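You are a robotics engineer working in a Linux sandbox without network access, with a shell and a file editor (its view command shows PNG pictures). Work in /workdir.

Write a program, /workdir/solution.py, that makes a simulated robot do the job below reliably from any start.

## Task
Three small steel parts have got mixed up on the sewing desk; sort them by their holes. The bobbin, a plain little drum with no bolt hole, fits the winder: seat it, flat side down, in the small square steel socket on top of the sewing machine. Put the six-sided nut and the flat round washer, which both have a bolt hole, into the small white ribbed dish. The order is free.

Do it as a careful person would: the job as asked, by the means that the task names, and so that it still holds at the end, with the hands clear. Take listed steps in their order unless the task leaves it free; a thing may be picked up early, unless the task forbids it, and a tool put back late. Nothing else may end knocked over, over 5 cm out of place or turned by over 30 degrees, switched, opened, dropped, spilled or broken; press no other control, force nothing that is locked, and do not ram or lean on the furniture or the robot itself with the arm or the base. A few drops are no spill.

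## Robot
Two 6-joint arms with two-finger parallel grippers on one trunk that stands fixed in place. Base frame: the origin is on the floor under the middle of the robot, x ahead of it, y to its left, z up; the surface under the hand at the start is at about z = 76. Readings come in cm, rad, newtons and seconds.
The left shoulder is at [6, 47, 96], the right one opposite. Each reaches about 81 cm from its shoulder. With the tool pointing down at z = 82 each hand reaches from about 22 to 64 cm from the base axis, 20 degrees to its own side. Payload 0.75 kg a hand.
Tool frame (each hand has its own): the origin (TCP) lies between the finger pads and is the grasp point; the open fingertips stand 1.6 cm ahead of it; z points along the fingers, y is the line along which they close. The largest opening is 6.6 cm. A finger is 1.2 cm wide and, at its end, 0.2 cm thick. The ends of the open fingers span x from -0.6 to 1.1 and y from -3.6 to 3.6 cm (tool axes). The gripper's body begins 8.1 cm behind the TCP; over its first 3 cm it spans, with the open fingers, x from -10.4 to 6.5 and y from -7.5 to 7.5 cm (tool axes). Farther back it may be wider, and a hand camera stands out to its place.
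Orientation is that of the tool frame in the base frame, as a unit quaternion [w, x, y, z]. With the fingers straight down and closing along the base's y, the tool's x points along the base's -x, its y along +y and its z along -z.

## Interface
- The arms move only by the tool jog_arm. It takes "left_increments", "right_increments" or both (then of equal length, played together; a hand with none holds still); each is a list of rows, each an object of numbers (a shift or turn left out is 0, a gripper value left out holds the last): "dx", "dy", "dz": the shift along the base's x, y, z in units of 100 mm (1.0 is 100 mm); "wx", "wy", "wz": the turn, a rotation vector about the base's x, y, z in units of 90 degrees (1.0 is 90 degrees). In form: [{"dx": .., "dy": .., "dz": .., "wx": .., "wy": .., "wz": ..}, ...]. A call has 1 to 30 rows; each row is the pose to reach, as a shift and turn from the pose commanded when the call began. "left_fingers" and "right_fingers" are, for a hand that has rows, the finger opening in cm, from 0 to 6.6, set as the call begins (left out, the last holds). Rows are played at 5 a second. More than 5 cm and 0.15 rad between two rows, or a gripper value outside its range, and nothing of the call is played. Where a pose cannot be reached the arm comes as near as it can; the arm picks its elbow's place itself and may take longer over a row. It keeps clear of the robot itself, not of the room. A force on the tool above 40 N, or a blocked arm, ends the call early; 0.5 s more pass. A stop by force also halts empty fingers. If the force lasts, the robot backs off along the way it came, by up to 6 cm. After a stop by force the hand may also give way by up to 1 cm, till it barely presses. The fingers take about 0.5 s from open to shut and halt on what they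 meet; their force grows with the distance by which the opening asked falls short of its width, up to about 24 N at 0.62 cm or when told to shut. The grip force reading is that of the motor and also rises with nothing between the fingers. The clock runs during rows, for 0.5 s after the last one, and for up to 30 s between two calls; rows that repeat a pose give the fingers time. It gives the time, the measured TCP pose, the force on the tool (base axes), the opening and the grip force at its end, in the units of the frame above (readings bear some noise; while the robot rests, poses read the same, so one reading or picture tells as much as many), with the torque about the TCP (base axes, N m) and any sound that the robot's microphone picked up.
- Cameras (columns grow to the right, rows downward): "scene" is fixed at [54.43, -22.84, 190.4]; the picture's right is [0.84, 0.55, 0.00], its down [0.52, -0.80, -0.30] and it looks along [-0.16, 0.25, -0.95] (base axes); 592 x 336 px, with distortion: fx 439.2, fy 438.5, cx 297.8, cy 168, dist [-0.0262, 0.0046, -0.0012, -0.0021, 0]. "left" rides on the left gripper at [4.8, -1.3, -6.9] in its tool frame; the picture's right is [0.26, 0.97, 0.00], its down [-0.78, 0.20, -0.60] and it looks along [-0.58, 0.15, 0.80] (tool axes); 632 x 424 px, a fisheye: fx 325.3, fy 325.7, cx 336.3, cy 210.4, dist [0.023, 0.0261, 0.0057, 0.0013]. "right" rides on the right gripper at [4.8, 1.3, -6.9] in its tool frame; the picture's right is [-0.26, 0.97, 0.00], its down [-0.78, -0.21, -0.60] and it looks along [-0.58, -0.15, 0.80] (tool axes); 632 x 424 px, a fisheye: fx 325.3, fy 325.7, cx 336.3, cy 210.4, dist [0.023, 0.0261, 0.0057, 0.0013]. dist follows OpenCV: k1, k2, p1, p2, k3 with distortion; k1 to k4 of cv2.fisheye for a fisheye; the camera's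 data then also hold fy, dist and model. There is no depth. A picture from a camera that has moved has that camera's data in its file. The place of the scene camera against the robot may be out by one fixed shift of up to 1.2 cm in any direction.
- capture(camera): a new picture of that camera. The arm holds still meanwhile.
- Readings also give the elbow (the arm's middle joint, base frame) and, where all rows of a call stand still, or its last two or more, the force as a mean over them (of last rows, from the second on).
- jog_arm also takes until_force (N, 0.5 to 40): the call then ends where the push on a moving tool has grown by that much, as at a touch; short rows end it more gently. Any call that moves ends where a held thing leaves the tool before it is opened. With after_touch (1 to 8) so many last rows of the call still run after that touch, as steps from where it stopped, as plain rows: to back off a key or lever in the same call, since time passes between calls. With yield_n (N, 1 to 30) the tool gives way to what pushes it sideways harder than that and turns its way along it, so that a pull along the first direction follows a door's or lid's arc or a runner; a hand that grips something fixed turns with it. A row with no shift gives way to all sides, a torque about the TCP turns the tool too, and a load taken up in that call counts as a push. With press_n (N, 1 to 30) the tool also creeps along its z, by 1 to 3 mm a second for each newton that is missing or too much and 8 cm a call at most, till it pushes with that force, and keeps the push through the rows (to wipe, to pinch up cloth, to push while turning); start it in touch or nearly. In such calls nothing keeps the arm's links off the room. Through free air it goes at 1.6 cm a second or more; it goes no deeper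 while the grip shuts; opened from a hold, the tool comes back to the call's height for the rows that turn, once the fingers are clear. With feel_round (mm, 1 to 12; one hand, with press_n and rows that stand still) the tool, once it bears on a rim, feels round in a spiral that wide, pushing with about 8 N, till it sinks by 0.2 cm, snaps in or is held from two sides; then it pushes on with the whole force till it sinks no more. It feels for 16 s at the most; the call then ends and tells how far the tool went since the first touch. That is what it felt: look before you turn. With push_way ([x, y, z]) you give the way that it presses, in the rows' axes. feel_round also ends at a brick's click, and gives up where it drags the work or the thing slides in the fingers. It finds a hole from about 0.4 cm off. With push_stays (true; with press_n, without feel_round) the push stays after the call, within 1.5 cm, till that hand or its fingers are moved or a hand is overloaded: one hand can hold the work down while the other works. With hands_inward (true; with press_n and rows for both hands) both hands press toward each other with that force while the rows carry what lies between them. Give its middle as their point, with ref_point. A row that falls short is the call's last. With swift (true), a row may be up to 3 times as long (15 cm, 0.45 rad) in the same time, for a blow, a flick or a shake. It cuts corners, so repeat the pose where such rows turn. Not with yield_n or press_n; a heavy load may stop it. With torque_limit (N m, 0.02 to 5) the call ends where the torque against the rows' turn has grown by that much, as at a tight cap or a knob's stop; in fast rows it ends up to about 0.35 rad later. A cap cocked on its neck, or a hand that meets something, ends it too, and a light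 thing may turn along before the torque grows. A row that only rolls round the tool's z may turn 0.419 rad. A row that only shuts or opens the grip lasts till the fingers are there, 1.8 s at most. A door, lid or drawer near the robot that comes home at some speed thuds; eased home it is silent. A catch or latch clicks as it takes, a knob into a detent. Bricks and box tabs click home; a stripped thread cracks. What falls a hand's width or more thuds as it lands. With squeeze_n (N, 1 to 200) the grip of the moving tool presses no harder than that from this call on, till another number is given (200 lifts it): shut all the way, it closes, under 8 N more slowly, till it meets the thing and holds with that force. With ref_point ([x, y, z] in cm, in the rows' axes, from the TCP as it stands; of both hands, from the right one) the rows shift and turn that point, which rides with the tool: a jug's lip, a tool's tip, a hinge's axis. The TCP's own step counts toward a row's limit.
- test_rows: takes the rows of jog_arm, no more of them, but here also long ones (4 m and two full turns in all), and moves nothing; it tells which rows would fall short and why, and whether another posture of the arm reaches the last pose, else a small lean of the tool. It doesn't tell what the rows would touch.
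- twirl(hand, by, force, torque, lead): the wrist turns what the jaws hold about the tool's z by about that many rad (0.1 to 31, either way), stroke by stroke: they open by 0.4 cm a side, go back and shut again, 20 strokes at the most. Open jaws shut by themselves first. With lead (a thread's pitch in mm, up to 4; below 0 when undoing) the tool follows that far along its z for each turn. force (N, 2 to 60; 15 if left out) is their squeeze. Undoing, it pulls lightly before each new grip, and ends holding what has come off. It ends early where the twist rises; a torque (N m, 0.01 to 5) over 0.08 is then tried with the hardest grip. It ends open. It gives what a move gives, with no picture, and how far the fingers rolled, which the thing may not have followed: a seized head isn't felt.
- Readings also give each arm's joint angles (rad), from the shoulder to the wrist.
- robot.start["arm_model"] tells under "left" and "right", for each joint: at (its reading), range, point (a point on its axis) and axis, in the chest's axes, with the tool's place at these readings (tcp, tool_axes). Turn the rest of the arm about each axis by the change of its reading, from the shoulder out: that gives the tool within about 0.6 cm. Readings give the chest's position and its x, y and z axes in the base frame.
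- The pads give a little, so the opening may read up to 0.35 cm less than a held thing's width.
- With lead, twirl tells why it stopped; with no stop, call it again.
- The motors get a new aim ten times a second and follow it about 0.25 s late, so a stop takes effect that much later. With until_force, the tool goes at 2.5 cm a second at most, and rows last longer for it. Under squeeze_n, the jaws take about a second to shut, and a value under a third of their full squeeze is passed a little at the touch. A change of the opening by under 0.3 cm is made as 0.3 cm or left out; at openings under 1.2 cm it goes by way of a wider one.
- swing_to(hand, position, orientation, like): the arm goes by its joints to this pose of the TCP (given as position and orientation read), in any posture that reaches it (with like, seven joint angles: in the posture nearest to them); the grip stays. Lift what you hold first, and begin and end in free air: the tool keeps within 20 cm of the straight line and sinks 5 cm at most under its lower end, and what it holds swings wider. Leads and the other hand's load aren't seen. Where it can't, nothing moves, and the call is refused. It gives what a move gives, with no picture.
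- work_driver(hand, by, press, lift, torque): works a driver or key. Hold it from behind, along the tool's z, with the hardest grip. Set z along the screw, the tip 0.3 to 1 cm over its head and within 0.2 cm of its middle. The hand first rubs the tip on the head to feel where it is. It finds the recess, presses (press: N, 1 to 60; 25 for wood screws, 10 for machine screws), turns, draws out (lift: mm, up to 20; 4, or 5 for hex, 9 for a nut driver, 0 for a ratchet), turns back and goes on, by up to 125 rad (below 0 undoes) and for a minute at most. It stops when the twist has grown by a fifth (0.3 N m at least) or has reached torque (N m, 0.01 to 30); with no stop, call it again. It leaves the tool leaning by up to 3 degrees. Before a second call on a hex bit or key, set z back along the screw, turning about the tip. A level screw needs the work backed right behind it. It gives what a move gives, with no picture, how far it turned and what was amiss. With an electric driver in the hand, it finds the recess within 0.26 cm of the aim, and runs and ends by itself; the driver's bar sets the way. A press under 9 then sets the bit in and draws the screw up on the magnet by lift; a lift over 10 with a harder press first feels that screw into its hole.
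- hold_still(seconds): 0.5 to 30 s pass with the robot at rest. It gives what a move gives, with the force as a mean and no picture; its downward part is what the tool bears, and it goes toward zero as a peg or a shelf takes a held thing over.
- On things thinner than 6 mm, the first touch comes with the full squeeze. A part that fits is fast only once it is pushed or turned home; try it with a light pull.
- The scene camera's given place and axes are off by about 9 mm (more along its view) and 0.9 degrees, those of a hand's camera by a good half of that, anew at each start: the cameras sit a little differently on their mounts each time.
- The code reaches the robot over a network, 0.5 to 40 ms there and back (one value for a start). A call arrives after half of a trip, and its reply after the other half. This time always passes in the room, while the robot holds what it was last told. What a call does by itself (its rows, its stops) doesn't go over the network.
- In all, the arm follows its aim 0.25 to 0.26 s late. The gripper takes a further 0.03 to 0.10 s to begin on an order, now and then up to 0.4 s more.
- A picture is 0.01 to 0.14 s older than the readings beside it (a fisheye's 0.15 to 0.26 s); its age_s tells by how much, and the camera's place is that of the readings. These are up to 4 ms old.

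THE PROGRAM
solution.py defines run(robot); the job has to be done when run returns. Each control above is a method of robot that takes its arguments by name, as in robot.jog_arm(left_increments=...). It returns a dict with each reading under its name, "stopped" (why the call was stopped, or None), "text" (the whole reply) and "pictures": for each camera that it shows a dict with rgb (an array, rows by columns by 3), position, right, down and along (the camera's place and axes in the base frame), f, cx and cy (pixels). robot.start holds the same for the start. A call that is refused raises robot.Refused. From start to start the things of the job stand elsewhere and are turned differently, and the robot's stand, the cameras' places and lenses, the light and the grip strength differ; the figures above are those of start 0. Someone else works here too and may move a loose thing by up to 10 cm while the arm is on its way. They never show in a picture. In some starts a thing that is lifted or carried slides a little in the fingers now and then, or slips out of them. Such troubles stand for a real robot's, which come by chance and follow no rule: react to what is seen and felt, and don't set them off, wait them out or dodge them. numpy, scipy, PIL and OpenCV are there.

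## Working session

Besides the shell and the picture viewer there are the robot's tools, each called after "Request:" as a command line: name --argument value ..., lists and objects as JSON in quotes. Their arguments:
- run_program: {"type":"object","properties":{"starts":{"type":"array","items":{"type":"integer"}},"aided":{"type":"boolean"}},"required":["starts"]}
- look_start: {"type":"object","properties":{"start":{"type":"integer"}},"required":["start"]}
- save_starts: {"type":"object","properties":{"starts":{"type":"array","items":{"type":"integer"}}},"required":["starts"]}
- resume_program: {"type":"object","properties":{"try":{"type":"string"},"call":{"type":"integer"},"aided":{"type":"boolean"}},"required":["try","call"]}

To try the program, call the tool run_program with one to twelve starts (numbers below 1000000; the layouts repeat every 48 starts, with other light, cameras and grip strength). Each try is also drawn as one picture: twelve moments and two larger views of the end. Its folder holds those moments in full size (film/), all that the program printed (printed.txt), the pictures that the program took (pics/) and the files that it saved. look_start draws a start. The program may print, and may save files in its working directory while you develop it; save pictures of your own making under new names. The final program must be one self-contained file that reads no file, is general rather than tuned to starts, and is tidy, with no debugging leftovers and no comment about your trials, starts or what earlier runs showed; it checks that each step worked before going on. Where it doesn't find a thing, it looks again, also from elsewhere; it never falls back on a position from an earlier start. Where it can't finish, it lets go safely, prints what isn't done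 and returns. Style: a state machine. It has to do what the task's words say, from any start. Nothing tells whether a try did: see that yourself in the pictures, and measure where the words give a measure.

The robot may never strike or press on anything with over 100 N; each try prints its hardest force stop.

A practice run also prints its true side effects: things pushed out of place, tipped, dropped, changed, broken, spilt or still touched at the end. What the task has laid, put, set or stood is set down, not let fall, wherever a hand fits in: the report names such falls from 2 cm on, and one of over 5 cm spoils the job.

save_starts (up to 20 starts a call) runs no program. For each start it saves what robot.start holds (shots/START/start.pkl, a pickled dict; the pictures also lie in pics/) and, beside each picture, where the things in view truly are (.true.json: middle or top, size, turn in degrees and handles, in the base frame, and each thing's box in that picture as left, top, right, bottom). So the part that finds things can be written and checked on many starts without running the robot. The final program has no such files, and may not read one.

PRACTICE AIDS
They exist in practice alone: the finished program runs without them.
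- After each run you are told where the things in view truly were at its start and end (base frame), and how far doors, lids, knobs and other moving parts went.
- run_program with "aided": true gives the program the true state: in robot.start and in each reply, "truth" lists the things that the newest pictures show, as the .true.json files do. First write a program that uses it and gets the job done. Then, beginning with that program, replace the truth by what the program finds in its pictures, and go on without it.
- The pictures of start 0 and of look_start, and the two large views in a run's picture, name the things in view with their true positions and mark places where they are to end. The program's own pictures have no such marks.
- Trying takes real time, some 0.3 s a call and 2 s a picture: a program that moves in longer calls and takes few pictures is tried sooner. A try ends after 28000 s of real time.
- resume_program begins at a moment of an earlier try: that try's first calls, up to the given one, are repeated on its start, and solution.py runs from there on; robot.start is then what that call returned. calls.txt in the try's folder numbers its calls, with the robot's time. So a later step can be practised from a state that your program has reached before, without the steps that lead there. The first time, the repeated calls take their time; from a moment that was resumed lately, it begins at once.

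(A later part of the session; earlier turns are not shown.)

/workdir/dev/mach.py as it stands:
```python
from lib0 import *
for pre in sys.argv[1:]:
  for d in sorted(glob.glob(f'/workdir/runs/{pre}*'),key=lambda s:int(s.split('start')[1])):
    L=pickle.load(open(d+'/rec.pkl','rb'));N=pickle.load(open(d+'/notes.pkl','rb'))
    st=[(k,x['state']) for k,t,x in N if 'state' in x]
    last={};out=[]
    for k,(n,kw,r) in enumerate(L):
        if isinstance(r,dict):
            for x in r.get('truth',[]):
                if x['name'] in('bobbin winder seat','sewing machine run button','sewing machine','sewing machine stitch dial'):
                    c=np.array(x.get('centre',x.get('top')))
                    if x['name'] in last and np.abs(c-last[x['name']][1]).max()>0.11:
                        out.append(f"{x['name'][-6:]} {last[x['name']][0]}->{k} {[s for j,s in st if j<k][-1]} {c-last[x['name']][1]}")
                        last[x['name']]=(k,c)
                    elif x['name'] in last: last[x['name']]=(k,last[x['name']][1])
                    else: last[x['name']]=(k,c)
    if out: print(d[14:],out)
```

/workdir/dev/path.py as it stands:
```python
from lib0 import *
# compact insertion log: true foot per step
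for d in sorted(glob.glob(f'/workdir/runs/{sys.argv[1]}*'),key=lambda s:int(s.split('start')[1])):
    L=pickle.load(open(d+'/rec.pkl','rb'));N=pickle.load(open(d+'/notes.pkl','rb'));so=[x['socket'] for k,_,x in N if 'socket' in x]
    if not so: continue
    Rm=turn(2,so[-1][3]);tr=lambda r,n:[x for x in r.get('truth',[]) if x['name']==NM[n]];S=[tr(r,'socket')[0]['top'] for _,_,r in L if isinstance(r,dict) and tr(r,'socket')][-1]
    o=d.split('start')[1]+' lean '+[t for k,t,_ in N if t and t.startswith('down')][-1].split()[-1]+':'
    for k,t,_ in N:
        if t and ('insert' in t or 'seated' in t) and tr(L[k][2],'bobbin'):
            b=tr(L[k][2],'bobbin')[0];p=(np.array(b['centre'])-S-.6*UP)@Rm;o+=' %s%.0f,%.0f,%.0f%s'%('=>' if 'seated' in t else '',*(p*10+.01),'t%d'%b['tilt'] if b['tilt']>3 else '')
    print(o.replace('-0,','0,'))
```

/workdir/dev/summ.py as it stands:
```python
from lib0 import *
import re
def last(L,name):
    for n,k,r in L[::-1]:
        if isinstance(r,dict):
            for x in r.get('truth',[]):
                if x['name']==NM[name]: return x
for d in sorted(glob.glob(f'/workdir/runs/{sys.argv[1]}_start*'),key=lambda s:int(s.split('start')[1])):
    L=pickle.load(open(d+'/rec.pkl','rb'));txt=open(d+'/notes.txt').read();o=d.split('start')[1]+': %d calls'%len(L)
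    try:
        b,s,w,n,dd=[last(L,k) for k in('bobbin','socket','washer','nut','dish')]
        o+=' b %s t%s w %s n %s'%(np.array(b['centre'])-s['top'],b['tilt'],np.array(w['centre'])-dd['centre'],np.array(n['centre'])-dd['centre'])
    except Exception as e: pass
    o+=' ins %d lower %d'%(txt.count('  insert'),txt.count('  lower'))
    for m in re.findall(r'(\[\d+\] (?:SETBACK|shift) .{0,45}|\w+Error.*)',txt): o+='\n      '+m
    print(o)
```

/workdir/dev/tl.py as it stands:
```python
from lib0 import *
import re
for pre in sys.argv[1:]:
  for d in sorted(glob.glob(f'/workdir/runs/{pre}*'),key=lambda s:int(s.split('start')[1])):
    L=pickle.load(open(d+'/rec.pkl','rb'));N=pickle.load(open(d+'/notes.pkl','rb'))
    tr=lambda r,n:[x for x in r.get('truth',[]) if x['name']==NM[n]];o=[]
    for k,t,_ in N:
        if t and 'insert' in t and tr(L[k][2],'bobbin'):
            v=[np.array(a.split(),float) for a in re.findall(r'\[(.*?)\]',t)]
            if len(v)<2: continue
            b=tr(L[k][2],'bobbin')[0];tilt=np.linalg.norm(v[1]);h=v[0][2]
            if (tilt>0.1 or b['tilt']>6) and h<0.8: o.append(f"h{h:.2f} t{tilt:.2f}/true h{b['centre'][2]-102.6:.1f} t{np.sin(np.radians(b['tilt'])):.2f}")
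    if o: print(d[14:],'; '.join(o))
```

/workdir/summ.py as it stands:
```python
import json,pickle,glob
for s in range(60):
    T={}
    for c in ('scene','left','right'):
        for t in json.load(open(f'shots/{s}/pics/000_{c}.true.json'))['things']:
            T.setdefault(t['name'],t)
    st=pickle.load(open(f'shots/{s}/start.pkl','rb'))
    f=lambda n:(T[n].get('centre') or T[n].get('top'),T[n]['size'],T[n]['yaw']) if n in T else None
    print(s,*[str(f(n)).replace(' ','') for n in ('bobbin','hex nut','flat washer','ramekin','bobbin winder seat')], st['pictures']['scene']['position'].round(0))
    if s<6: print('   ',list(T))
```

Request:
run_program --starts '[2016,2281,2547,112,114,119,132,133,134,136,1274,96]' --aided true

```text
start 2016: the program ran to its end; ended at 301 s after 147 calls; force stops 0; side effects: none; picture: runs/027_start2016/film.png
truly, at the start (base frame, cm): bobbin middle [35.4, 12.0, 76.6], turned -113.0 degrees; bobbin winder seat top [52.2, 8.0, 102.0], turned -90.0 degrees; hex nut middle [35.1, 3.8, 76.4], turned -91.0 degrees; ramekin middle [48.8, -13.0, 78.3], turned 109.0 degrees; flat washer middle [44.1, -2.0, 76.1], turned 94.0 degrees; sewing machine run button middle [48.8, 33.0, 93.0], slid to -0.0 (shut 0.0, open 0.3); thread spool middle [38.0, 50.0, 78.2], turned -90.0 degrees; flat battery middle [38.0, -34.0, 76.7], turned -90.0 degrees; flat battery middle [38.0, -30.0, 76.7], turned -82.0 degrees; battery charger middle [52.0, -45.0, 77.7], turned -90.0 degrees
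truly, at the end (base frame, cm): bobbin middle [52.2, 8.0, 102.6], turned 143.0 degrees; bobbin winder seat top [52.2, 8.0, 102.0], turned -90.0 degrees; hex nut middle [50.1, -14.2, 77.2], turned -162.0 degrees; ramekin middle [48.7, -13.0, 78.3], turned 110.0 degrees; flat washer middle [48.8, -12.2, 76.9], turned 104.0 degrees; sewing machine run button middle [48.8, 33.0, 93.0], slid to -0.0 (shut 0.0, open 0.3); thread spool middle [38.0, 50.0, 78.2], turned -90.0 degrees; flat battery middle [38.0, -34.0, 76.7], turned -90.0 degrees; flat battery middle [38.0, -30.0, 76.7], turned -82.0 degrees
truly, parts that move: sewing machine run button slides from 0 (shut) to 3 (open) mm: -0 at the start, -0 to -0 on the way, -0 at the end; sewing machine stitch dial turns from 0 (shut) to 180 (open) degrees: 0 at the start, 0 to 0 on the way, 0 at the end; sewing machine winder lever slides from 0 (shut) to 12 (open) mm: 0 at the start, 0 to 0 on the way, 0 at the end; sewing machine handwheel turns from 0 (shut) to 360 (open) degrees: 0 at the start, 0 to 0 on the way, -0 at the end; sewing machine power switch slides from 0 (shut) to 12 (open) mm: -0 at the start, -0 to -0 on the way, -0 at the end

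start 2281: the program ran to its end; ended at 301 s after 145 calls; force stops 0; side effects: none; picture: runs/027_start2281/film.png
truly, at the start (base frame, cm): bobbin middle [38.2, 22.3, 76.6], turned -113.0 degrees; bobbin winder seat top [57.2, 13.0, 102.0], turned -90.0 degrees; hex nut middle [36.9, 13.4, 76.4], turned -1.0 degrees; ramekin middle [55.1, -8.7, 78.3], turned 8.0 degrees; flat washer middle [43.9, -5.9, 76.1], turned 8.0 degrees; sewing machine stitch dial middle [52.0, 12.5, 92.0], turned to 0.0 degrees (shut 0.0, open 180.0); sewing machine winder lever middle [60.9, 9.5, 102.7], slid to 0.0 (shut 0.0, open 1.2); sewing machine handwheel middle [59.0, 5.8, 96.0], turned to 0.0 degrees (shut 0.0, open 360.0); sewing machine run button middle [53.8, 38.0, 93.0], slid to -0.0 (shut 0.0, open 0.3); sewing machine middle [59.0, 25.0, 91.5], turned -90.0 degrees; flat battery middle [43.0, -29.0, 76.7], turned -90.0 degrees
truly, at the end (base frame, cm): bobbin middle [57.1, 13.0, 102.6], turned -72.0 degrees; bobbin winder seat top [57.2, 13.0, 102.0], turned -90.0 degrees; hex nut middle [52.8, -10.3, 77.2], turned -16.0 degrees; ramekin middle [54.1, -9.1, 78.3], turned 8.0 degrees; flat washer middle [55.0, -8.2, 76.9], turned 14.0 degrees; sewing machine run button middle [53.9, 38.0, 93.0], slid to -0.0 (shut 0.0, open 0.3); thread spool middle [43.0, 55.0, 78.2], turned -90.0 degrees
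truly, parts that move: sewing machine stitch dial turns from 0 (shut) to 180 (open) degrees: 0 at the start, 0 to 0 on the way, 0 at the end; sewing machine winder lever slides from 0 (shut) to 12 (open) mm: 0 at the start, 0 to 0 on the way, 0 at the end; sewing machine handwheel turns from 0 (shut) to 360 (open) degrees: 0 at the start, 0 to 0 on the way, -0 at the end; sewing machine run button slides from 0 (shut) to 3 (open) mm: -0 at the start, -0 to -0 on the way, -0 at the end; sewing machine power switch slides from 0 (shut) to 12 (open) mm: -0 at the start, -0 to -0 on the way, -0 at the end

start 2547: the program ran to its end; ended at 280 s after 156 calls; force stops 0; side effects: none; picture: runs/027_start2547/film.png
truly, at the start (base frame, cm): bobbin middle [25.4, 2.2, 76.6], turned 143.0 degrees; bobbin winder seat top [47.2, 13.0, 102.0], turned -90.0 degrees; hex nut middle [32.4, -13.8, 76.4], turned 33.0 degrees; ramekin middle [44.7, -5.9, 78.3], turned -103.0 degrees; flat washer middle [33.7, -9.6, 76.1], turned 42.0 degrees; sewing machine run button middle [43.8, 38.0, 93.0], slid to -0.0 (shut 0.0, open 0.3); thread spool middle [33.0, 55.0, 78.2], turned -90.0 degrees; sewing machine middle [49.0, 25.0, 91.5], turned -90.0 degrees; battery charger middle [47.0, -40.0, 77.7], turned -90.0 degrees; flat battery middle [33.0, -29.0, 76.7], turned -90.0 degrees; sewing machine stitch dial middle [42.0, 12.5, 92.0], turned to 0.0 degrees (shut 0.0, open 180.0); blunt pencil middle [35.5, -66.5, 76.4], turned -86.0 degrees; sewing machine winder lever middle [50.9, 9.5, 102.7], slid to 0.0 (shut 0.0, open 1.2); flat battery middle [33.0, -25.0, 76.7], turned -82.0 degrees
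truly, at the end (base frame, cm): bobbin middle [47.5, 13.2, 102.6], turned -162.0 degrees; bobbin winder seat top [47.2, 13.0, 102.0], turned -90.0 degrees; hex nut middle [46.0, -6.7, 77.3], turned 106.0 degrees; ramekin middle [44.7, -5.9, 78.3], turned -103.0 degrees; flat washer middle [45.1, -4.8, 76.9], turned 20.0 degrees; sewing machine run button middle [43.9, 38.0, 93.0], slid to -0.0 (shut 0.0, open 0.3); thread spool middle [33.0, 55.0, 78.2], turned -90.0 degrees; sewing machine middle [49.0, 25.0, 91.5], turned -90.0 degrees; battery charger middle [47.0, -40.0, 77.7], turned -90.0 degrees; flat battery middle [33.0, -29.0, 76.7], turned -90.0 degrees; sewing machine stitch dial middle [42.0, 12.5, 92.0], turned to 0.0 degrees (shut 0.0, open 180.0)
truly, parts that move: sewing machine run button slides from 0 (shut) to 3 (open) mm: -0 at the start, -0 to -0 on the way, -0 at the end; sewing machine stitch dial turns from 0 (shut) to 180 (open) degrees: 0 at the start, 0 to 0 on the way, 0 at the end; sewing machine winder lever slides from 0 (shut) to 12 (open) mm: 0 at the start, 0 to 0 on the way, 0 at the end; sewing machine handwheel turns from 0 (shut) to 360 (open) degrees: 0 at the start, 0 to 0 on the way, 0 at the end; sewing machine power switch slides from 0 (shut) to 12 (open) mm: -0 at the start, -0 to -0 on the way, -0 at the end

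start 112: the program ran to its end; ended at 285 s after 155 calls; force stops 0; side effects: none; picture: runs/027_start112/film.png
truly, at the start (base frame, cm): bobbin middle [31.6, 22.2, 76.6], turned -20.0 degrees; bobbin winder seat top [47.2, 13.0, 102.0], turned -90.0 degrees; hex nut middle [34.4, -2.7, 76.4], turned 33.0 degrees; ramekin middle [48.5, -10.3, 78.3], turned 86.0 degrees; flat washer middle [38.1, -16.2, 76.1], turned 106.0 degrees; sewing machine winder lever middle [50.9, 9.5, 102.7], slid to 0.0 (shut 0.0, open 1.2); sewing machine stitch dial middle [42.0, 12.5, 92.0], turned to 0.0 degrees (shut 0.0, open 180.0); sewing machine handwheel middle [49.0, 5.8, 96.0], turned to 0.0 degrees (shut 0.0, open 360.0); sewing machine run button middle [43.8, 38.0, 93.0], slid to -0.0 (shut 0.0, open 0.3); sewing machine middle [49.0, 25.0, 91.5], turned -90.0 degrees; sewing machine power switch middle [40.2, 11.0, 79.2], slid to -0.0 (shut 0.0, open 1.2); battery charger middle [47.0, -40.0, 77.7], turned -90.0 degrees; flat battery middle [33.0, -29.0, 76.7], turned -90.0 degrees; blunt pencil middle [35.5, -66.5, 76.4], turned -86.0 degrees; flat battery middle [33.0, -25.0, 76.7], turned -82.0 degrees
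truly, at the end (base frame, cm): bobbin middle [47.5, 13.2, 102.6], turned 163.0 degrees; bobbin winder seat top [47.2, 13.0, 102.0], turned -90.0 degrees; hex nut middle [50.1, -10.9, 77.3], turned 57.0 degrees; ramekin middle [48.5, -10.3, 78.3], turned 86.0 degrees; flat washer middle [48.9, -9.0, 76.9], turned 76.0 degrees; sewing machine run button middle [43.9, 38.0, 93.0], slid to -0.0 (shut 0.0, open 0.3); thread spool middle [33.0, 55.0, 78.2], turned -90.0 degrees; sewing machine middle [49.0, 25.0, 91.5], turned -90.0 degrees; sewing machine stitch dial middle [42.0, 12.5, 92.0], turned to 0.0 degrees (shut 0.0, open 180.0); battery charger middle [47.0, -40.0, 77.7], turned -90.0 degrees; flat battery middle [33.0, -29.0, 76.7], turned -90.0 degrees
truly, parts that move: sewing machine winder lever slides from 0 (shut) to 12 (open) mm: 0 at the start, 0 to 0 on the way, 0 at the end; sewing machine stitch dial turns from 0 (shut) to 180 (open) degrees: 0 at the start, 0 to 0 on the way, 0 at the end; sewing machine handwheel turns from 0 (shut) to 360 (open) degrees: 0 at the start, 0 to 0 on the way, 0 at the end; sewing machine run button slides from 0 (shut) to 3 (open) mm: -0 at the start, -0 to -0 on the way, -0 at the end; sewing machine power switch slides from 0 (shut) to 12 (open) mm: -0 at the start, -0 to -0 on the way, -0 at the end

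start 114: the program ran to its end; ended at 304 s after 150 calls; force stops 0; side effects: none; picture: runs/027_start114/film.png
truly, at the start (base frame, cm): bobbin middle [40.3, 11.6, 76.6], turned -94.0 degrees; bobbin winder seat top [52.2, 13.0, 102.0], turned -90.0 degrees; hex nut middle [28.2, 1.9, 76.4], turned -177.0 degrees; ramekin middle [51.5, -15.4, 78.3], turned 11.0 degrees; flat washer middle [33.6, -15.9, 76.1], turned 70.0 degrees; sewing machine run button middle [48.8, 38.0, 93.0], slid to -0.0 (shut 0.0, open 0.3); thread spool middle [38.0, 55.0, 78.2], turned -90.0 degrees; sewing machine middle [54.0, 25.0, 91.5], turned -90.0 degrees; flat battery middle [38.0, -29.0, 76.7], turned -90.0 degrees
truly, at the end (base frame, cm): bobbin middle [52.3, 12.9, 102.6], turned -174.0 degrees; bobbin winder seat top [52.2, 13.0, 102.0], turned -90.0 degrees; hex nut middle [51.2, -14.6, 77.4], turned 164.0 degrees; ramekin middle [51.5, -15.4, 78.3], turned 11.0 degrees; flat washer middle [52.8, -15.4, 76.9], turned 82.0 degrees; sewing machine run button middle [48.9, 38.0, 93.0], slid to -0.0 (shut 0.0, open 0.3); thread spool middle [38.0, 55.0, 78.2], turned -90.0 degrees; sewing machine middle [54.0, 25.0, 91.5], turned -90.0 degrees; flat battery middle [38.0, -29.0, 76.7], turned -90.0 degrees
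truly, parts that move: sewing machine run button slides from 0 (shut) to 3 (open) mm: -0 at the start, -0 to -0 on the way, -0 at the end; sewing machine stitch dial turns from 0 (shut) to 180 (open) degrees: 0 at the start, 0 to 0 on the way, 0 at the end; sewing machine winder lever slides from 0 (shut) to 12 (open) mm: 0 at the start, 0 to 0 on the way, 0 at the end; sewing machine handwheel turns from 0 (shut) to 360 (open) degrees: 0 at the start, 0 to 0 on the way, -0 at the end; sewing machine power switch slides from 0 (shut) to 12 (open) mm: -0 at the start, -0 to -0 on the way, -0 at the end

start 119: the program ran to its end; ended at 283 s after 139 calls; force stops 0; side effects: none; picture: runs/027_start119/film.png
truly, at the start (base frame, cm): bobbin middle [32.8, 17.1, 76.6], turned 138.0 degrees; bobbin winder seat top [47.2, 13.0, 102.0], turned -90.0 degrees; hex nut middle [31.0, 5.1, 76.4], turned -115.0 degrees; ramekin middle [48.1, -0.9, 78.3], turned -66.0 degrees; flat washer middle [36.0, -13.9, 76.1], turned -2.0 degrees; sewing machine winder lever middle [50.9, 9.5, 102.7], slid to 0.0 (shut 0.0, open 1.2); sewing machine stitch dial middle [42.0, 12.5, 92.0], turned to 0.0 degrees (shut 0.0, open 180.0); sewing machine handwheel middle [49.0, 5.8, 96.0], turned to 0.0 degrees (shut 0.0, open 360.0); sewing machine middle [49.0, 25.0, 91.5], turned -90.0 degrees; battery charger middle [47.0, -40.0, 77.7], turned -90.0 degrees; flat battery middle [33.0, -29.0, 76.7], turned -90.0 degrees; sewing machine power switch middle [40.2, 11.0, 79.2], slid to -0.0 (shut 0.0, open 1.2); blunt pencil middle [35.5, -66.5, 76.4], turned -86.0 degrees; flat battery middle [33.0, -25.0, 76.7], turned -82.0 degrees
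truly, at the end (base frame, cm): bobbin middle [47.2, 13.0, 102.6], turned 6.0 degrees; bobbin winder seat top [47.2, 13.0, 102.0], turned -90.0 degrees; hex nut middle [48.3, 0.8, 77.4], turned -144.0 degrees; ramekin middle [47.5, -1.5, 78.3], turned -65.0 degrees; flat washer middle [47.8, -0.9, 76.9], turned -61.0 degrees; sewing machine run button middle [43.9, 38.0, 93.0], slid to -0.0 (shut 0.0, open 0.3); thread spool middle [33.0, 55.0, 78.2], turned -90.0 degrees; sewing machine middle [49.0, 25.0, 91.5], turned -90.0 degrees; sewing machine stitch dial middle [42.0, 12.5, 92.0], turned to 0.0 degrees (shut 0.0, open 180.0); battery charger middle [47.0, -40.0, 77.7], turned -90.0 degrees; flat battery middle [33.0, -29.0, 76.7], turned -90.0 degrees
truly, parts that move: sewing machine winder lever slides from 0 (shut) to 12 (open) mm: 0 at the start, 0 to 0 on the way, 0 at the end; sewing machine stitch dial turns from 0 (shut) to 180 (open) degrees: 0 at the start, 0 to 0 on the way, 0 at the end; sewing machine handwheel turns from 0 (shut) to 360 (open) degrees: 0 at the start, 0 to 0 on the way, 0 at the end; sewing machine power switch slides from 0 (shut) to 12 (open) mm: -0 at the start, -0 to -0 on the way, -0 at the end; sewing machine run button slides from 0 (shut) to 3 (open) mm: -0 at the start, -0 to -0 on the way, -0 at the end

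start 132: the program ran to its end; ended at 435 s after 215 calls; force stops 0; side effects: none; picture: runs/027_start132/film.png
truly, at the start (base frame, cm): bobbin middle [38.4, 17.1, 76.6], turned 95.0 degrees; bobbin winder seat top [47.2, 13.0, 102.0], turned -90.0 degrees; hex nut middle [38.1, -5.7, 76.4], turned -144.0 degrees; ramekin middle [48.4, -3.2, 78.3], turned -157.0 degrees; flat washer middle [41.7, -12.7, 76.1], turned -9.0 degrees; sewing machine winder lever middle [50.9, 9.5, 102.7], slid to 0.0 (shut 0.0, open 1.2); sewing machine stitch dial middle [42.0, 12.5, 92.0], turned to 0.0 degrees (shut 0.0, open 180.0); sewing machine handwheel middle [49.0, 5.8, 96.0], turned to 0.0 degrees (shut 0.0, open 360.0); sewing machine middle [49.0, 25.0, 91.5], turned -90.0 degrees; sewing machine power switch middle [40.2, 11.0, 79.2], slid to -0.0 (shut 0.0, open 1.2); battery charger middle [47.0, -40.0, 77.7], turned -90.0 degrees; flat battery middle [33.0, -29.0, 76.7], turned -90.0 degrees; blunt pencil middle [35.5, -66.5, 76.4], turned -86.0 degrees
truly, at the end (base frame, cm): bobbin middle [47.3, 13.0, 102.6], turned 37.0 degrees; bobbin winder seat top [47.2, 13.0, 102.0], turned -90.0 degrees; hex nut middle [48.2, -1.6, 77.3], turned -159.0 degrees; ramekin middle [47.9, -3.6, 78.3], turned -157.0 degrees; flat washer middle [50.1, -2.8, 76.9], turned -6.0 degrees; sewing machine run button middle [43.9, 38.0, 93.0], slid to -0.0 (shut 0.0, open 0.3); thread spool middle [33.0, 55.0, 78.2], turned -90.0 degrees; sewing machine middle [49.0, 25.0, 91.5], turned -90.0 degrees; battery charger middle [47.0, -40.0, 77.7], turned -90.0 degrees; flat battery middle [33.0, -29.0, 76.7], turned -90.0 degrees; sewing machine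 stitch dial middle [42.0, 12.5, 92.0], turned to 0.0 degrees (shut 0.0, open 180.0)
truly, parts that move: sewing machine winder lever slides from 0 (shut) to 12 (open) mm: 0 at the start, 0 to 0 on the way, 0 at the end; sewing machine stitch dial turns from 0 (shut) to 180 (open) degrees: 0 at the start, 0 to 0 on the way, 0 at the end; sewing machine handwheel turns from 0 (shut) to 360 (open) degrees: 0 at the start, 0 to 0 on the way, 0 at the end; sewing machine power switch slides from 0 (shut) to 12 (open) mm: -0 at the start, -0 to -0 on the way, -0 at the end; sewing machine run button slides from 0 (shut) to 3 (open) mm: -0 at the start, -0 to -0 on the way, -0 at the end

start 133: the program ran to its end; ended at 328 s after 169 calls; force stops 0; side effects: none; picture: runs/027_start133/film.png
truly, at the start (base frame, cm): bobbin middle [34.0, 5.1, 76.6], turned -137.0 degrees; bobbin winder seat top [47.2, 8.0, 102.0], turned -90.0 degrees; hex nut middle [22.7, 2.4, 76.4], turned 179.0 degrees; ramekin middle [45.5, -6.1, 78.3], turned 83.0 degrees; flat washer middle [43.9, -16.3, 76.1], turned 163.0 degrees; sewing machine run button middle [43.8, 33.0, 93.0], slid to -0.0 (shut 0.0, open 0.3); thread spool middle [33.0, 50.0, 78.2], turned -90.0 degrees; flat battery middle [33.0, -34.0, 76.7], turned -90.0 degrees; battery charger middle [47.0, -45.0, 77.7], turned -90.0 degrees; flat battery middle [33.0, -30.0, 76.7], turned -82.0 degrees; sewing machine middle [49.0, 20.0, 91.5], turned -90.0 degrees
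truly, at the end (base frame, cm): bobbin middle [47.3, 7.8, 102.6], turned 143.0 degrees; bobbin winder seat top [47.2, 8.0, 102.0], turned -90.0 degrees; hex nut middle [40.1, -9.5, 77.2], turned 139.0 degrees; ramekin middle [38.5, -8.1, 78.3], turned 81.0 degrees; flat washer middle [38.6, -7.3, 76.9], turned 168.0 degrees; sewing machine run button middle [43.9, 33.0, 93.0], slid to -0.0 (shut 0.0, open 0.3); thread spool middle [33.0, 50.0, 78.2], turned -90.0 degrees; flat battery middle [33.0, -34.0, 76.7], turned -90.0 degrees; battery charger middle [47.0, -45.0, 77.7], turned -90.0 degrees; flat battery middle [33.0, -30.0, 76.7], turned -82.0 degrees; sewing machine middle [49.0, 20.0, 91.5], turned -90.0 degrees
truly, parts that move: sewing machine run button slides from 0 (shut) to 3 (open) mm: -0 at the start, -0 to -0 on the way, -0 at the end; sewing machine stitch dial turns from 0 (shut) to 180 (open) degrees: 0 at the start, 0 to 0 on the way, 0 at the end; sewing machine winder lever slides from 0 (shut) to 12 (open) mm: 0 at the start, 0 to 0 on the way, 0 at the end; sewing machine handwheel turns from 0 (shut) to 360 (open) degrees: 0 at the start, 0 to 0 on the way, -0 at the end; sewing machine power switch slides from 0 (shut) to 12 (open) mm: -0 at the start, -0 to -0 on the way, -0 at the end; table lamp switch slides from 0 (shut) to 2 (open) mm: -0 at the start, -0 to -0 on the way, -0 at the end

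start 134: the program ran to its end; ended at 281 s after 139 calls; force stops 0; side effects: none; picture: runs/027_start134/film.png
truly, at the start (base frame, cm): bobbin middle [27.8, 11.0, 76.6], turned -164.0 degrees; bobbin winder seat top [52.2, 18.0, 102.0], turned -90.0 degrees; hex nut middle [43.0, 7.3, 76.4], turned -16.0 degrees; ramekin middle [43.5, -7.0, 78.3], turned 21.0 degrees; flat washer middle [27.4, 2.1, 76.1], turned 20.0 degrees; sewing machine winder lever middle [55.9, 14.5, 102.7], slid to 0.0 (shut 0.0, open 1.2); sewing machine stitch dial middle [47.0, 17.5, 92.0], turned to 0.0 degrees (shut 0.0, open 180.0); sewing machine handwheel middle [54.0, 10.8, 96.0], turned to 0.0 degrees (shut 0.0, open 360.0); blunt pencil middle [40.5, -61.5, 76.4], turned -86.0 degrees; blunt pencil middle [40.5, -65.0, 76.4], turned -90.0 degrees; sewing machine middle [54.0, 30.0, 91.5], turned -90.0 degrees
truly, at the end (base frame, cm): bobbin middle [52.2, 17.9, 102.6], turned -102.0 degrees; bobbin winder seat top [52.2, 18.0, 102.0], turned -90.0 degrees; hex nut middle [43.6, -7.7, 77.4], turned -99.0 degrees; ramekin middle [43.5, -7.0, 78.3], turned 21.0 degrees; flat washer middle [43.0, -5.9, 76.9], turned 7.0 degrees; sewing machine run button middle [48.9, 43.0, 93.0], slid to -0.0 (shut 0.0, open 0.3); thread spool middle [38.0, 60.0, 78.2], turned -90.0 degrees; sewing machine middle [54.0, 30.0, 91.5], turned -90.0 degrees; sewing machine stitch dial middle [47.0, 17.5, 92.0], turned to 0.0 degrees (shut 0.0, open 180.0); sewing machine winder lever middle [55.9, 14.5, 102.7], slid to 0.0 (shut 0.0, open 1.2); blunt pencil middle [40.5, -61.5, 76.4], turned -86.0 degrees
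truly, parts that move: sewing machine winder lever slides from 0 (shut) to 12 (open) mm: 0 at the start, 0 to 0 on the way, 0 at the end; sewing machine stitch dial turns from 0 (shut) to 180 (open) degrees: 0 at the start, 0 to 0 on the way, 0 at the end; sewing machine handwheel turns from 0 (shut) to 360 (open) degrees: 0 at the start, 0 to 0 on the way, 0 at the end; sewing machine run button slides from 0 (shut) to 3 (open) mm: -0 at the start, -0 to -0 on the way, -0 at the end; sewing machine power switch slides from 0 (shut) to 12 (open) mm: -0 at the start, -0 to -0 on the way, -0 at the end

start 136: the program ran to its end; ended at 285 s after 132 calls; force stops 0; side effects: none; picture: runs/027_start136/film.png
truly, at the start (base frame, cm): bobbin middle [36.1, -32.5, 76.6], turned 43.0 degrees; bobbin winder seat top [49.6, -31.2, 102.0], turned -135.0 degrees; hex nut middle [39.3, -27.6, 76.4], turned -91.0 degrees; ramekin middle [29.8, -48.9, 78.3], turned -94.0 degrees; flat washer middle [28.4, -36.8, 76.1], turned -27.0 degrees; rubber stamp middle [38.2, -56.6, 79.4], turned -135.0 degrees; battery charger middle [12.0, -68.6, 77.7], turned -135.0 degrees; sewing machine handwheel middle [45.8, -37.6, 96.0], turned to 0.0 degrees (shut 0.0, open 360.0); ink pad middle [36.8, -69.3, 76.6], turned -135.0 degrees; sewing machine stitch dial middle [45.6, -27.9, 92.0], turned to 0.0 degrees (shut 0.0, open 180.0); sewing machine power switch middle [43.3, -27.7, 79.2], slid to -0.0 (shut 0.0, open 1.2); sewing machine winder lever middle [49.8, -36.3, 102.7], slid to 0.0 (shut 0.0, open 1.2); craft chest right top drawer middle [36.9, 76.5, 86.6], slid to 0.0 (shut 0.0, open 21.8); coin middle [24.0, 84.9, 96.1], turned -135.0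 degrees; coin middle [29.3, 83.8, 96.1], turned -115.0 degrees; craft chest right sixth drawer middle [36.9, 76.5, 74.3], slid to 0.0 (shut 0.0, open 21.8)
truly, at the end (base frame, cm): bobbin middle [49.6, -31.3, 102.6], turned 146.0 degrees; bobbin winder seat top [49.6, -31.2, 102.0], turned -135.0 degrees; hex nut middle [29.2, -47.4, 77.2], turned 60.0 degrees; ramekin middle [29.8, -48.9, 78.3], turned -94.0 degrees; flat washer middle [29.0, -50.0, 76.9], turned -5.0 degrees; sewing machine winder lever middle [49.8, -36.3, 102.7], slid to 0.0 (shut 0.0, open 1.2); sewing machine handwheel middle [45.8, -37.6, 96.0], turned to 0.0 degrees (shut 0.0, open 360.0); sewing machine stitch dial middle [45.6, -27.9, 92.0], turned to 0.0 degrees (shut 0.0, open 180.0); shed key middle [41.0, 73.5, 96.1], turned -105.0 degrees; rubber stamp middle [38.2, -56.6, 79.4], turned -135.0 degrees; craft chest right top drawer middle [36.9, 76.5, 86.6], slid to 0.0 (shut 0.0, open 21.8); sewing machine power switch middle [43.3, -27.7, 79.2], slid to -0.0 (shut 0.0, open 1.2); sewing machine middle [59.4, -24.0, 91.5], turned -135.0 degrees
truly, parts that move: sewing machine handwheel turns from 0 (shut) to 360 (open) degrees: 0 at the start, 0 to 0 on the way, 0 at the end; sewing machine stitch dial turns from 0 (shut) to 180 (open) degrees: 0 at the start, 0 to 0 on the way, 0 at the end; sewing machine power switch slides from 0 (shut) to 12 (open) mm: -0 at the start, -0 to -0 on the way, -0 at the end; sewing machine winder lever slides from 0 (shut) to 12 (open) mm: 0 at the start, 0 to 0 on the way, 0 at the end; craft chest right top drawer slides from 0 (shut) to 218 (open) mm: 0 at the start, 0 to 0 on the way, 0 at the end; craft chest right sixth drawer slides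 from 0 (shut) to 218 (open) mm: 0 at the start, 0 to 0 on the way, 0 at the end; sewing machine run button slides from 0 (shut) to 3 (open) mm: -0 at the start, -0 to -0 on the way, -0 at the end

start 1274: the program ran to its end; ended at 304 s after 141 calls; force stops 0; side effects: none; picture: runs/027_start1274/film.png
truly, at the start (base frame, cm): bobbin middle [34.5, -5.5, 76.6], turned -117.0 degrees; bobbin winder seat top [47.2, 8.0, 102.0], turned -90.0 degrees; hex nut middle [37.4, -12.0, 76.4], turned -147.0 degrees; ramekin middle [45.3, -18.1, 78.3], turned -86.0 degrees; flat washer middle [24.5, -16.6, 76.1], turned 164.0 degrees; sewing machine run button middle [43.8, 33.0, 93.0], slid to -0.0 (shut 0.0, open 0.3); thread spool middle [33.0, 50.0, 78.2], turned -90.0 degrees; sewing machine winder lever middle [50.9, 4.5, 102.7], slid to 0.0 (shut 0.0, open 1.2); sewing machine handwheel middle [49.0, 0.8, 96.0], turned to 0.0 degrees (shut 0.0, open 360.0); sewing machine middle [49.0, 20.0, 91.5], turned -90.0 degrees; sewing machine stitch dial middle [42.0, 7.5, 92.0], turned to 0.0 degrees (shut 0.0, open 180.0); flat battery middle [33.0, -30.0, 76.7], turned -82.0 degrees
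truly, at the end (base frame, cm): bobbin middle [47.1, 7.9, 102.6], turned -148.0 degrees; bobbin winder seat top [47.2, 8.0, 102.0], turned -90.0 degrees; hex nut middle [44.2, -18.4, 77.2], turned -126.0 degrees; ramekin middle [45.3, -18.1, 78.3], turned -86.0 degrees; flat washer middle [47.0, -18.1, 76.9], turned 155.0 degrees; sewing machine run button middle [43.9, 33.0, 93.0], slid to -0.0 (shut 0.0, open 0.3); thread spool middle [33.0, 50.0, 78.2], turned -90.0 degrees; flat battery middle [33.0, -34.0, 76.7], turned -90.0 degrees; battery charger middle [47.0, -45.0, 77.7], turned -90.0 degrees; flat battery middle [33.0, -30.0, 76.7], turned -82.0 degrees; sewing machine middle [49.0, 20.0, 91.5], turned -90.0 degrees
truly, parts that move: sewing machine run button slides from 0 (shut) to 3 (open) mm: -0 at the start, -0 to -0 on the way, -0 at the end; sewing machine winder lever slides from 0 (shut) to 12 (open) mm: 0 at the start, 0 to 0 on the way, 0 at the end; sewing machine handwheel turns from 0 (shut) to 360 (open) degrees: 0 at the start, 0 to 0 on the way, 0 at the end; sewing machine stitch dial turns from 0 (shut) to 180 (open) degrees: 0 at the start, 0 to 0 on the way, 0 at the end; sewing machine power switch slides from 0 (shut) to 12 (open) mm: -0 at the start, -0 to -0 on the way, -0 at the end

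start 96: the program ran to its end; ended at 303 s after 141 calls; force stops 0; side effects: none; picture: runs/027_start96/film.png
truly, at the start (base frame, cm): bobbin middle [35.4, 12.0, 76.6], turned -113.0 degrees; bobbin winder seat top [52.2, 8.0, 102.0], turned -90.0 degrees; hex nut middle [35.1, 3.8, 76.4], turned -91.0 degrees; ramekin middle [48.8, -13.0, 78.3], turned 109.0 degrees; flat washer middle [44.1, -2.0, 76.1], turned 94.0 degrees; sewing machine run button middle [48.8, 33.0, 93.0], slid to -0.0 (shut 0.0, open 0.3); thread spool middle [38.0, 50.0, 78.2], turned -90.0 degrees; flat battery middle [38.0, -34.0, 76.7], turned -90.0 degrees; flat battery middle [38.0, -30.0, 76.7], turned -82.0 degrees; battery charger middle [52.0, -45.0, 77.7], turned -90.0 degrees
truly, at the end (base frame, cm): bobbin middle [52.2, 7.9, 102.6], turned 112.0 degrees; bobbin winder seat top [52.2, 8.0, 102.0], turned -90.0 degrees; hex nut middle [50.2, -14.2, 77.2], turned -162.0 degrees; ramekin middle [48.8, -13.0, 78.3], turned 109.0 degrees; flat washer middle [49.0, -12.2, 76.9], turned 103.0 degrees; sewing machine run button middle [48.9, 33.0, 93.0], slid to -0.0 (shut 0.0, open 0.3); thread spool middle [38.0, 50.0, 78.2], turned -90.0 degrees; flat battery middle [38.0, -34.0, 76.7], turned -90.0 degrees; flat battery middle [38.0, -30.0, 76.7], turned -82.0 degrees
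truly, parts that move: sewing machine run button slides from 0 (shut) to 3 (open) mm: -0 at the start, -0 to -0 on the way, -0 at the end; sewing machine stitch dial turns from 0 (shut) to 180 (open) degrees: 0 at the start, 0 to 0 on the way, 0 at the end; sewing machine winder lever slides from 0 (shut) to 12 (open) mm: 0 at the start, 0 to 0 on the way, 0 at the end; sewing machine handwheel turns from 0 (shut) to 360 (open) degrees: 0 at the start, 0 to 0 on the way, -0 at the end; sewing machine power switch slides from 0 (shut) to 12 (open) mm: -0 at the start, -0 to -0 on the way, -0 at the end
```

```bash
cd /workdir/dev && python summ.py 027; python path.py 027; python de.py 027; echo; python mach.py 027; python tl.py 027
```

```text
96: 142 calls b [ 0.  -0.1  0.6] t0 w [ 0.2  0.8 -1.4] n [ 1.4 -1.2 -1.1] ins 9 lower 14
112: 156 calls b [0.3 0.2 0.6] t0 w [ 0.4  1.3 -1.4] n [ 1.6 -0.6 -1. ] ins 21 lower 11
114: 151 calls b [ 0.1 -0.1  0.6] t0 w [ 1.3  0.  -1.4] n [-0.3  0.8 -0.9] ins 13 lower 16
119: 140 calls b [0.  0.  0.6] t0 w [ 0.3  0.6 -1.4] n [ 0.8  2.3 -0.9] ins 10 lower 13
132: 216 calls b [0.1 0.  0.6] t0 w [ 2.2  0.8 -1.4] n [ 0.3  2.  -1. ] ins 16 lower 25
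      [119] SETBACK the bobbin does not go into the socket
      [151] SETBACK the bobbin does not go into the socket
133: 170 calls b [ 0.1 -0.2  0.6] t0 w [ 0.1  0.8 -1.4] n [ 1.6 -1.4 -1.1] ins 13 lower 23
      [51] SETBACK the right arm was stopped (stopped in row 6 (
      [78] SETBACK the right arm was stopped (stopped in row 6 (
134: 140 calls b [ 0.  -0.1  0.6] t0 w [-0.5  1.1 -1.4] n [ 0.1 -0.7 -0.9] ins 13 lower 12
136: 133 calls b [ 0.  -0.1  0.6] t0 w [-0.8 -1.1 -1.4] n [-0.6  1.5 -1.1] ins 8 lower 11
1274: 142 calls b [-0.1 -0.1  0.6] t0 w [ 1.7  0.  -1.4] n [-1.1 -0.3 -1.1] ins 10 lower 12
2016: 148 calls b [0.  0.  0.6] t0 w [ 0.1  0.8 -1.4] n [ 1.4 -1.2 -1.1] ins 10 lower 18
2281: 146 calls b [-0.1  0.   0.6] t0 w [ 0.9  0.9 -1.4] n [-1.3 -1.2 -1.1] ins 12 lower 12
2547: 157 calls b [0.3 0.2 0.6] t0 w [ 0.4  1.1 -1.4] n [ 1.3 -0.8 -1. ] ins 20 lower 14
96 lean 40: 0,-4,25 1,-4,23 0,-5,20 0,-4,18 -1,-2,12 -1,-2,10 0,-1,9 0,-1,6 0,-1,2 =>0,-1,0
112 lean -25: 2,-4,27 0,-4,22 1,-3,21 -1,-3,18 0,-4,15 1,-4,14 0,-4,10 1,-3,10 -1,-1,9 -1,-1,9 -1,-1,8 -1,-1,8 -1,-1,8 -1,0,8 0,0,7 1,0,7 1,0,7 1,0,7 1,0,7 -1,0,6t4 -1,0,5t5 =>3,2,0
114 lean -30: 0,-1,20 2,-4,22 0,-4,17 0,-4,10 0,-4,8 0,-4,7 -1,-3,6t5 -2,-1,5t7 -2,-1,5t7 -2,-1,5t7 0,-1,5t8 1,0,1t7 1,-1,1 =>1,-1,0
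119 lean -25: 0,-5,23 2,-6,22 1,-5,20 1,-5,19 -1,-3,13 0,-4,11 -1,-3,8 1,-1,7 -1,0,5 0,0,2 =>0,0,0
132 lean -30: -1,-5,24 0,-6,22 2,-4,21 1,-4,20 1,-4,19 1,-3,13 0,-5,23 -2,-5,22 1,-5,22 1,-5,21 0,-4,16 -1,-4,12 -1,-3,10 1,-1,8 1,0,6 1,0,2 =>1,0,0
133 lean 35: -1,-6,18 1,-7,18 1,-5,17 1,-5,16 0,-4,12 0,-4,10 0,-4,8 0,-3,7 0,-3,7 -1,0,5 1,-1,6 2,-2,4t4 2,-2,1 =>1,-2,0
134 lean 35: 0,-4,24 2,-5,24 1,-4,21 0,-4,19 -1,-3,14 0,-4,7 0,-4,7 -2,0,5 -1,0,5 1,0,6 1,0,6 1,0,4 0,0,2 =>0,-1,0
136 lean -15: 3,-1,24 1,-3,20 0,-4,12 1,-5,8 1,-2,6 1,-1,5 1,-1,2 1,-1,0 =>1,-1,0
1274 lean 35: -1,-5,22 1,-6,20 -1,-4,17 0,-4,18 0,-4,14 0,-4,8 0,-2,7 0,-1,7 -1,-1,3 0,0,2 =>-1,-1,0
2016 lean 40: -1,-2,21 2,-5,21 1,-5,18 -1,-5,17 -2,-4,14 -1,-3,13 1,-4,13 0,-3,7 1,0,5 0,0,1 =>0,0,0
2281 lean 40: -2,-4,22 0,-4,19 1,-4,17 1,-3,16 0,-4,15 -1,-4,14 -1,-4,14 0,-4,14 -1,-3,11 0,-1,6 1,0,5 -1,0,3 =>-1,0,0
2547 lean 30: 0,-1,24 2,-3,25 0,-3,20 -1,-3,15 -1,-3,13 -1,-1,11 -1,-1,11 -1,-1,10 -3,-1,9 -3,-1,9 -3,-1,9 -1,-1,8 -1,-1,8 -1,-1,8 -1,0,7 -1,0,7 -1,0,7 -1,0,7 -1,0,5 0,0,3t6 =>3,2,0
start96   l el 27 n6 err [ 0.03 -0.04 -0.01] depth  0.05 | start112  l el 77 n8 err [-0.01 -0.03 -0.05] depth  0.05
start114  l el 81 n4 err [ 0.03 -0.03  0.27] depth -0.27 | start119  l el 83 n6 err [0.   0.03 0.05] depth -0.05
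start132  l el 84 n6 err [-0.04 -0.01 -0.21] depth  0.21 | start133  l el 31 n6 err [-0.05  0.09  0.08] depth -0.13
start134  l el 33 n5 err [ 0.01 -0.02  0.  ] depth  0.02 | start136  r el 75 n3 err [-0.09  0.01  0.04] depth -0.03
start1274 l el 28 n5 err [0.03 0.01 0.01] depth -0.00 | start2016 l el 26 n7 err [ 0.03 -0.02  0.01] depth  0.02
start2281 l el 26 n9 err [ 0.04 -0.04 -0.02] depth  0.06 | start2547 l el 31 n8 err [ 0.08 -0.15 -0.11] depth  0.20

027_start114 h0.69 t0.02/true h0.5 t0.12; h0.69 t0.02/true h0.5 t0.12; h0.67 t0.02/true h0.5 t0.12; h0.71 t0.03/true h0.5 t0.14; h0.35 t0.03/true h0.1 t0.12
027_start2547 h0.18 t0.13/true h0.3 t0.10
```

```bash
cd /workdir && grep -A60 "== line_up" runs/027_start132/notes.txt | grep -v "lower\|refit" | cut -c1-150 | head -90; grep -B3 -A3 SETBACK runs/027_start133/notes.txt | cut -c1-200
```

```text
[105] == line_up
[107] gauge [-0.13 -0.08  0.02] 0.19 [-0.01 -0.01 -0.14]
[107] == seat
[108]   watch c0.15 [-0.08  0.09  0.01] s0.20 [ 0.01  0.07 -0.01]
[108]   insert [-0.11 -0.53  2.15] [ 0.05 -0.13] 0.00 0 F17
[110]   watch c0.13 [-0.   -0.01 -0.  ] s0.17 [-0.01 -0.07  0.01]
[110]   insert [-0.   -0.64  1.98] [-0.  0.] 0.00 0 F15
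[112]   watch c0.19 [ 0.03  0.01 -0.  ] s0.17 [ 0.07 -0.02 -0.01]
[112]   insert [ 0.14 -0.43  1.87] [-0.01 -0.01] 0.00 0 F20
[114]   watch c0.16 [-0.04 -0.01  0.  ] s0.18 [-0.04 -0.03  0.01]
[114]   insert [ 0.05 -0.41  1.84] [-0.   -0.01] 0.00 0 F20
[116]   watch c0.16 [ 0.03  0.01 -0.  ] s0.19 [ 0.04  0.03 -0.01]
[116]   insert [ 0.09 -0.39  1.66] [-0.   -0.01] 0.00 0 F8
[118]   watch c0.13 [-0.    0.02  0.  ] s0.19 [-0.05  0.08 -0.  ]
[118]   insert [-0.   -0.28  1.13] [ 0.07 -0.21] 0.00 0 F9
[119] SETBACK the bobbin does not go into the socket
[119] == recover
[121] == carry
[123] == put_down
[128] == choose
[128] == search
[130] == choose
[130] bobbin to socket [6.05  inf]
[130] == approach
[137] == grasp
[142] down [0.1  0.04 0.04] lean -30
[144] gap 1.9 [ 0.07  0.07 -0.05]
[144] == carry
[147] == line_up
[149] gauge [-0.08 -0.05  0.01] 0.16 [-0.01 -0.   -0.07]
[149] == seat
[150]   watch c0.16 [-0.09  0.06  0.01] s0.18 [-0.03  0.04  0.  ]
[150]   insert [-0.16 -0.38  2.2 ] [ 0.08 -0.2 ] 0.00 0 F18
[151] SETBACK the bobbin does not go into the socket
[151] == recover
[153] == carry
[155] == put_down
[160] == choose
[160] == search
[162] == choose
[162] bobbin to socket [6.04  inf]
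[162] == approach
[169] == grasp
[178] down [-0.03  0.02 -0.07] lean -30
[180] gap 1.9 [-0.07  0.06 -0.16]
[180] == carry
[183] == line_up
[185] gauge [0. 0. 0.] 0.17 [-0.03 -0.02 -0.31]
[185] == seat
[186]   watch c0.11 [-0.07  0.04  0.01] s0.18 [-0.04 -0.03  0.01]
[186]   insert [-0.15 -0.52  2.13] [0. 0.] 0.00 0 F18
[188]   watch c0.15 [-0.01  0.03  0.  ] s0.15 [ 0.03 -0.04  0.  ]
[188]   insert [ 0.12 -0.59  2.12] [-0.01 -0.  ] 0.00 0 F5
[190]   watch c0.15 [0.01 0.03 0.  ] s0.16 [-0.05  0.08 -0.  ]
[190]   insert [ 0.09 -0.45  2.02] [-0.01 -0.01] 0.00 0 F3
[192]   watch c0.16 [-0.01 -0.04 -0.  ] s0.16 [ 0.03 -0.04 -0.  ]
[192]   insert [-0.03 -0.38  1.53] [-0.   -0.01] 0.00 0 F2
[194]   watch c0.13 [0.   0.01 0.  ] s0.17 [0. 0. 0.]
[194]   insert [-0.07 -0.36  1.09] [-0.   -0.01] 0.00 0 F9
[196]   watch c0.13 [-0.01  0.02  0.  ] s0.17 [0. 0. 0.]
[196]   insert [-0.08 -0.3   0.95] [ 0.   -0.02] 0.00 0 F8
[198]   watch c0.16 [-0.01 -0.02 -0.  ] s0.24 [-0.04 -0.03  0.  ]
[198]   insert [ 0.08 -0.05  0.74] [-0.01 -0.03] 0.00 0 F6
[200]   watch c0.16 [-0.    0.06  0.  ] s0.25 [ 0.01  0.07 -0.  ]
[200]   insert [ 0.07 -0.01  0.51] [-0.   -0.03] 0.17 0 F9
[202]   watch c0.18 [ 0.02 -0.07 -0.01] s0.29 [ 0.04  0.03 -0.  ]
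[202]   insert [0.05 0.03 0.15] [-0.01 -0.03] 0.21 0 F8
[206] == check_socket
[213] on machine [0.   0.06 0.  ] 0.73
[213] seated [-0.    0.05  0.05] [0. 0. 1.]
[213] == choose
[213] == finish
[47] down [-0.01 -0.08 -0.01] lean -0
[49] gap 2.66 [ 0.14  0.13 -0.03]
[49] == carry
[51] SETBACK the right arm was stopped (stopped in row 6 (right hand): the held thing left the tool; the commanded pose is now the measured one)
[51] == recover
[53] == check_dish
[55] refit dish [0.55 0.15 0.   0.  ] -0.00
--
[74] == carry
[75] == deliver
[76] refit dish [-0.07  0.05 -0.    0.  ] 0.97
[78] SETBACK the right arm was stopped (stopped in row 6 (right hand): the held thing left the tool; the commanded pose is now the measured one)
[78] == recover
[82] == check_dish
[84] refit dish [-0.04 -0.02 -0.   -0.  ] 0.97
```

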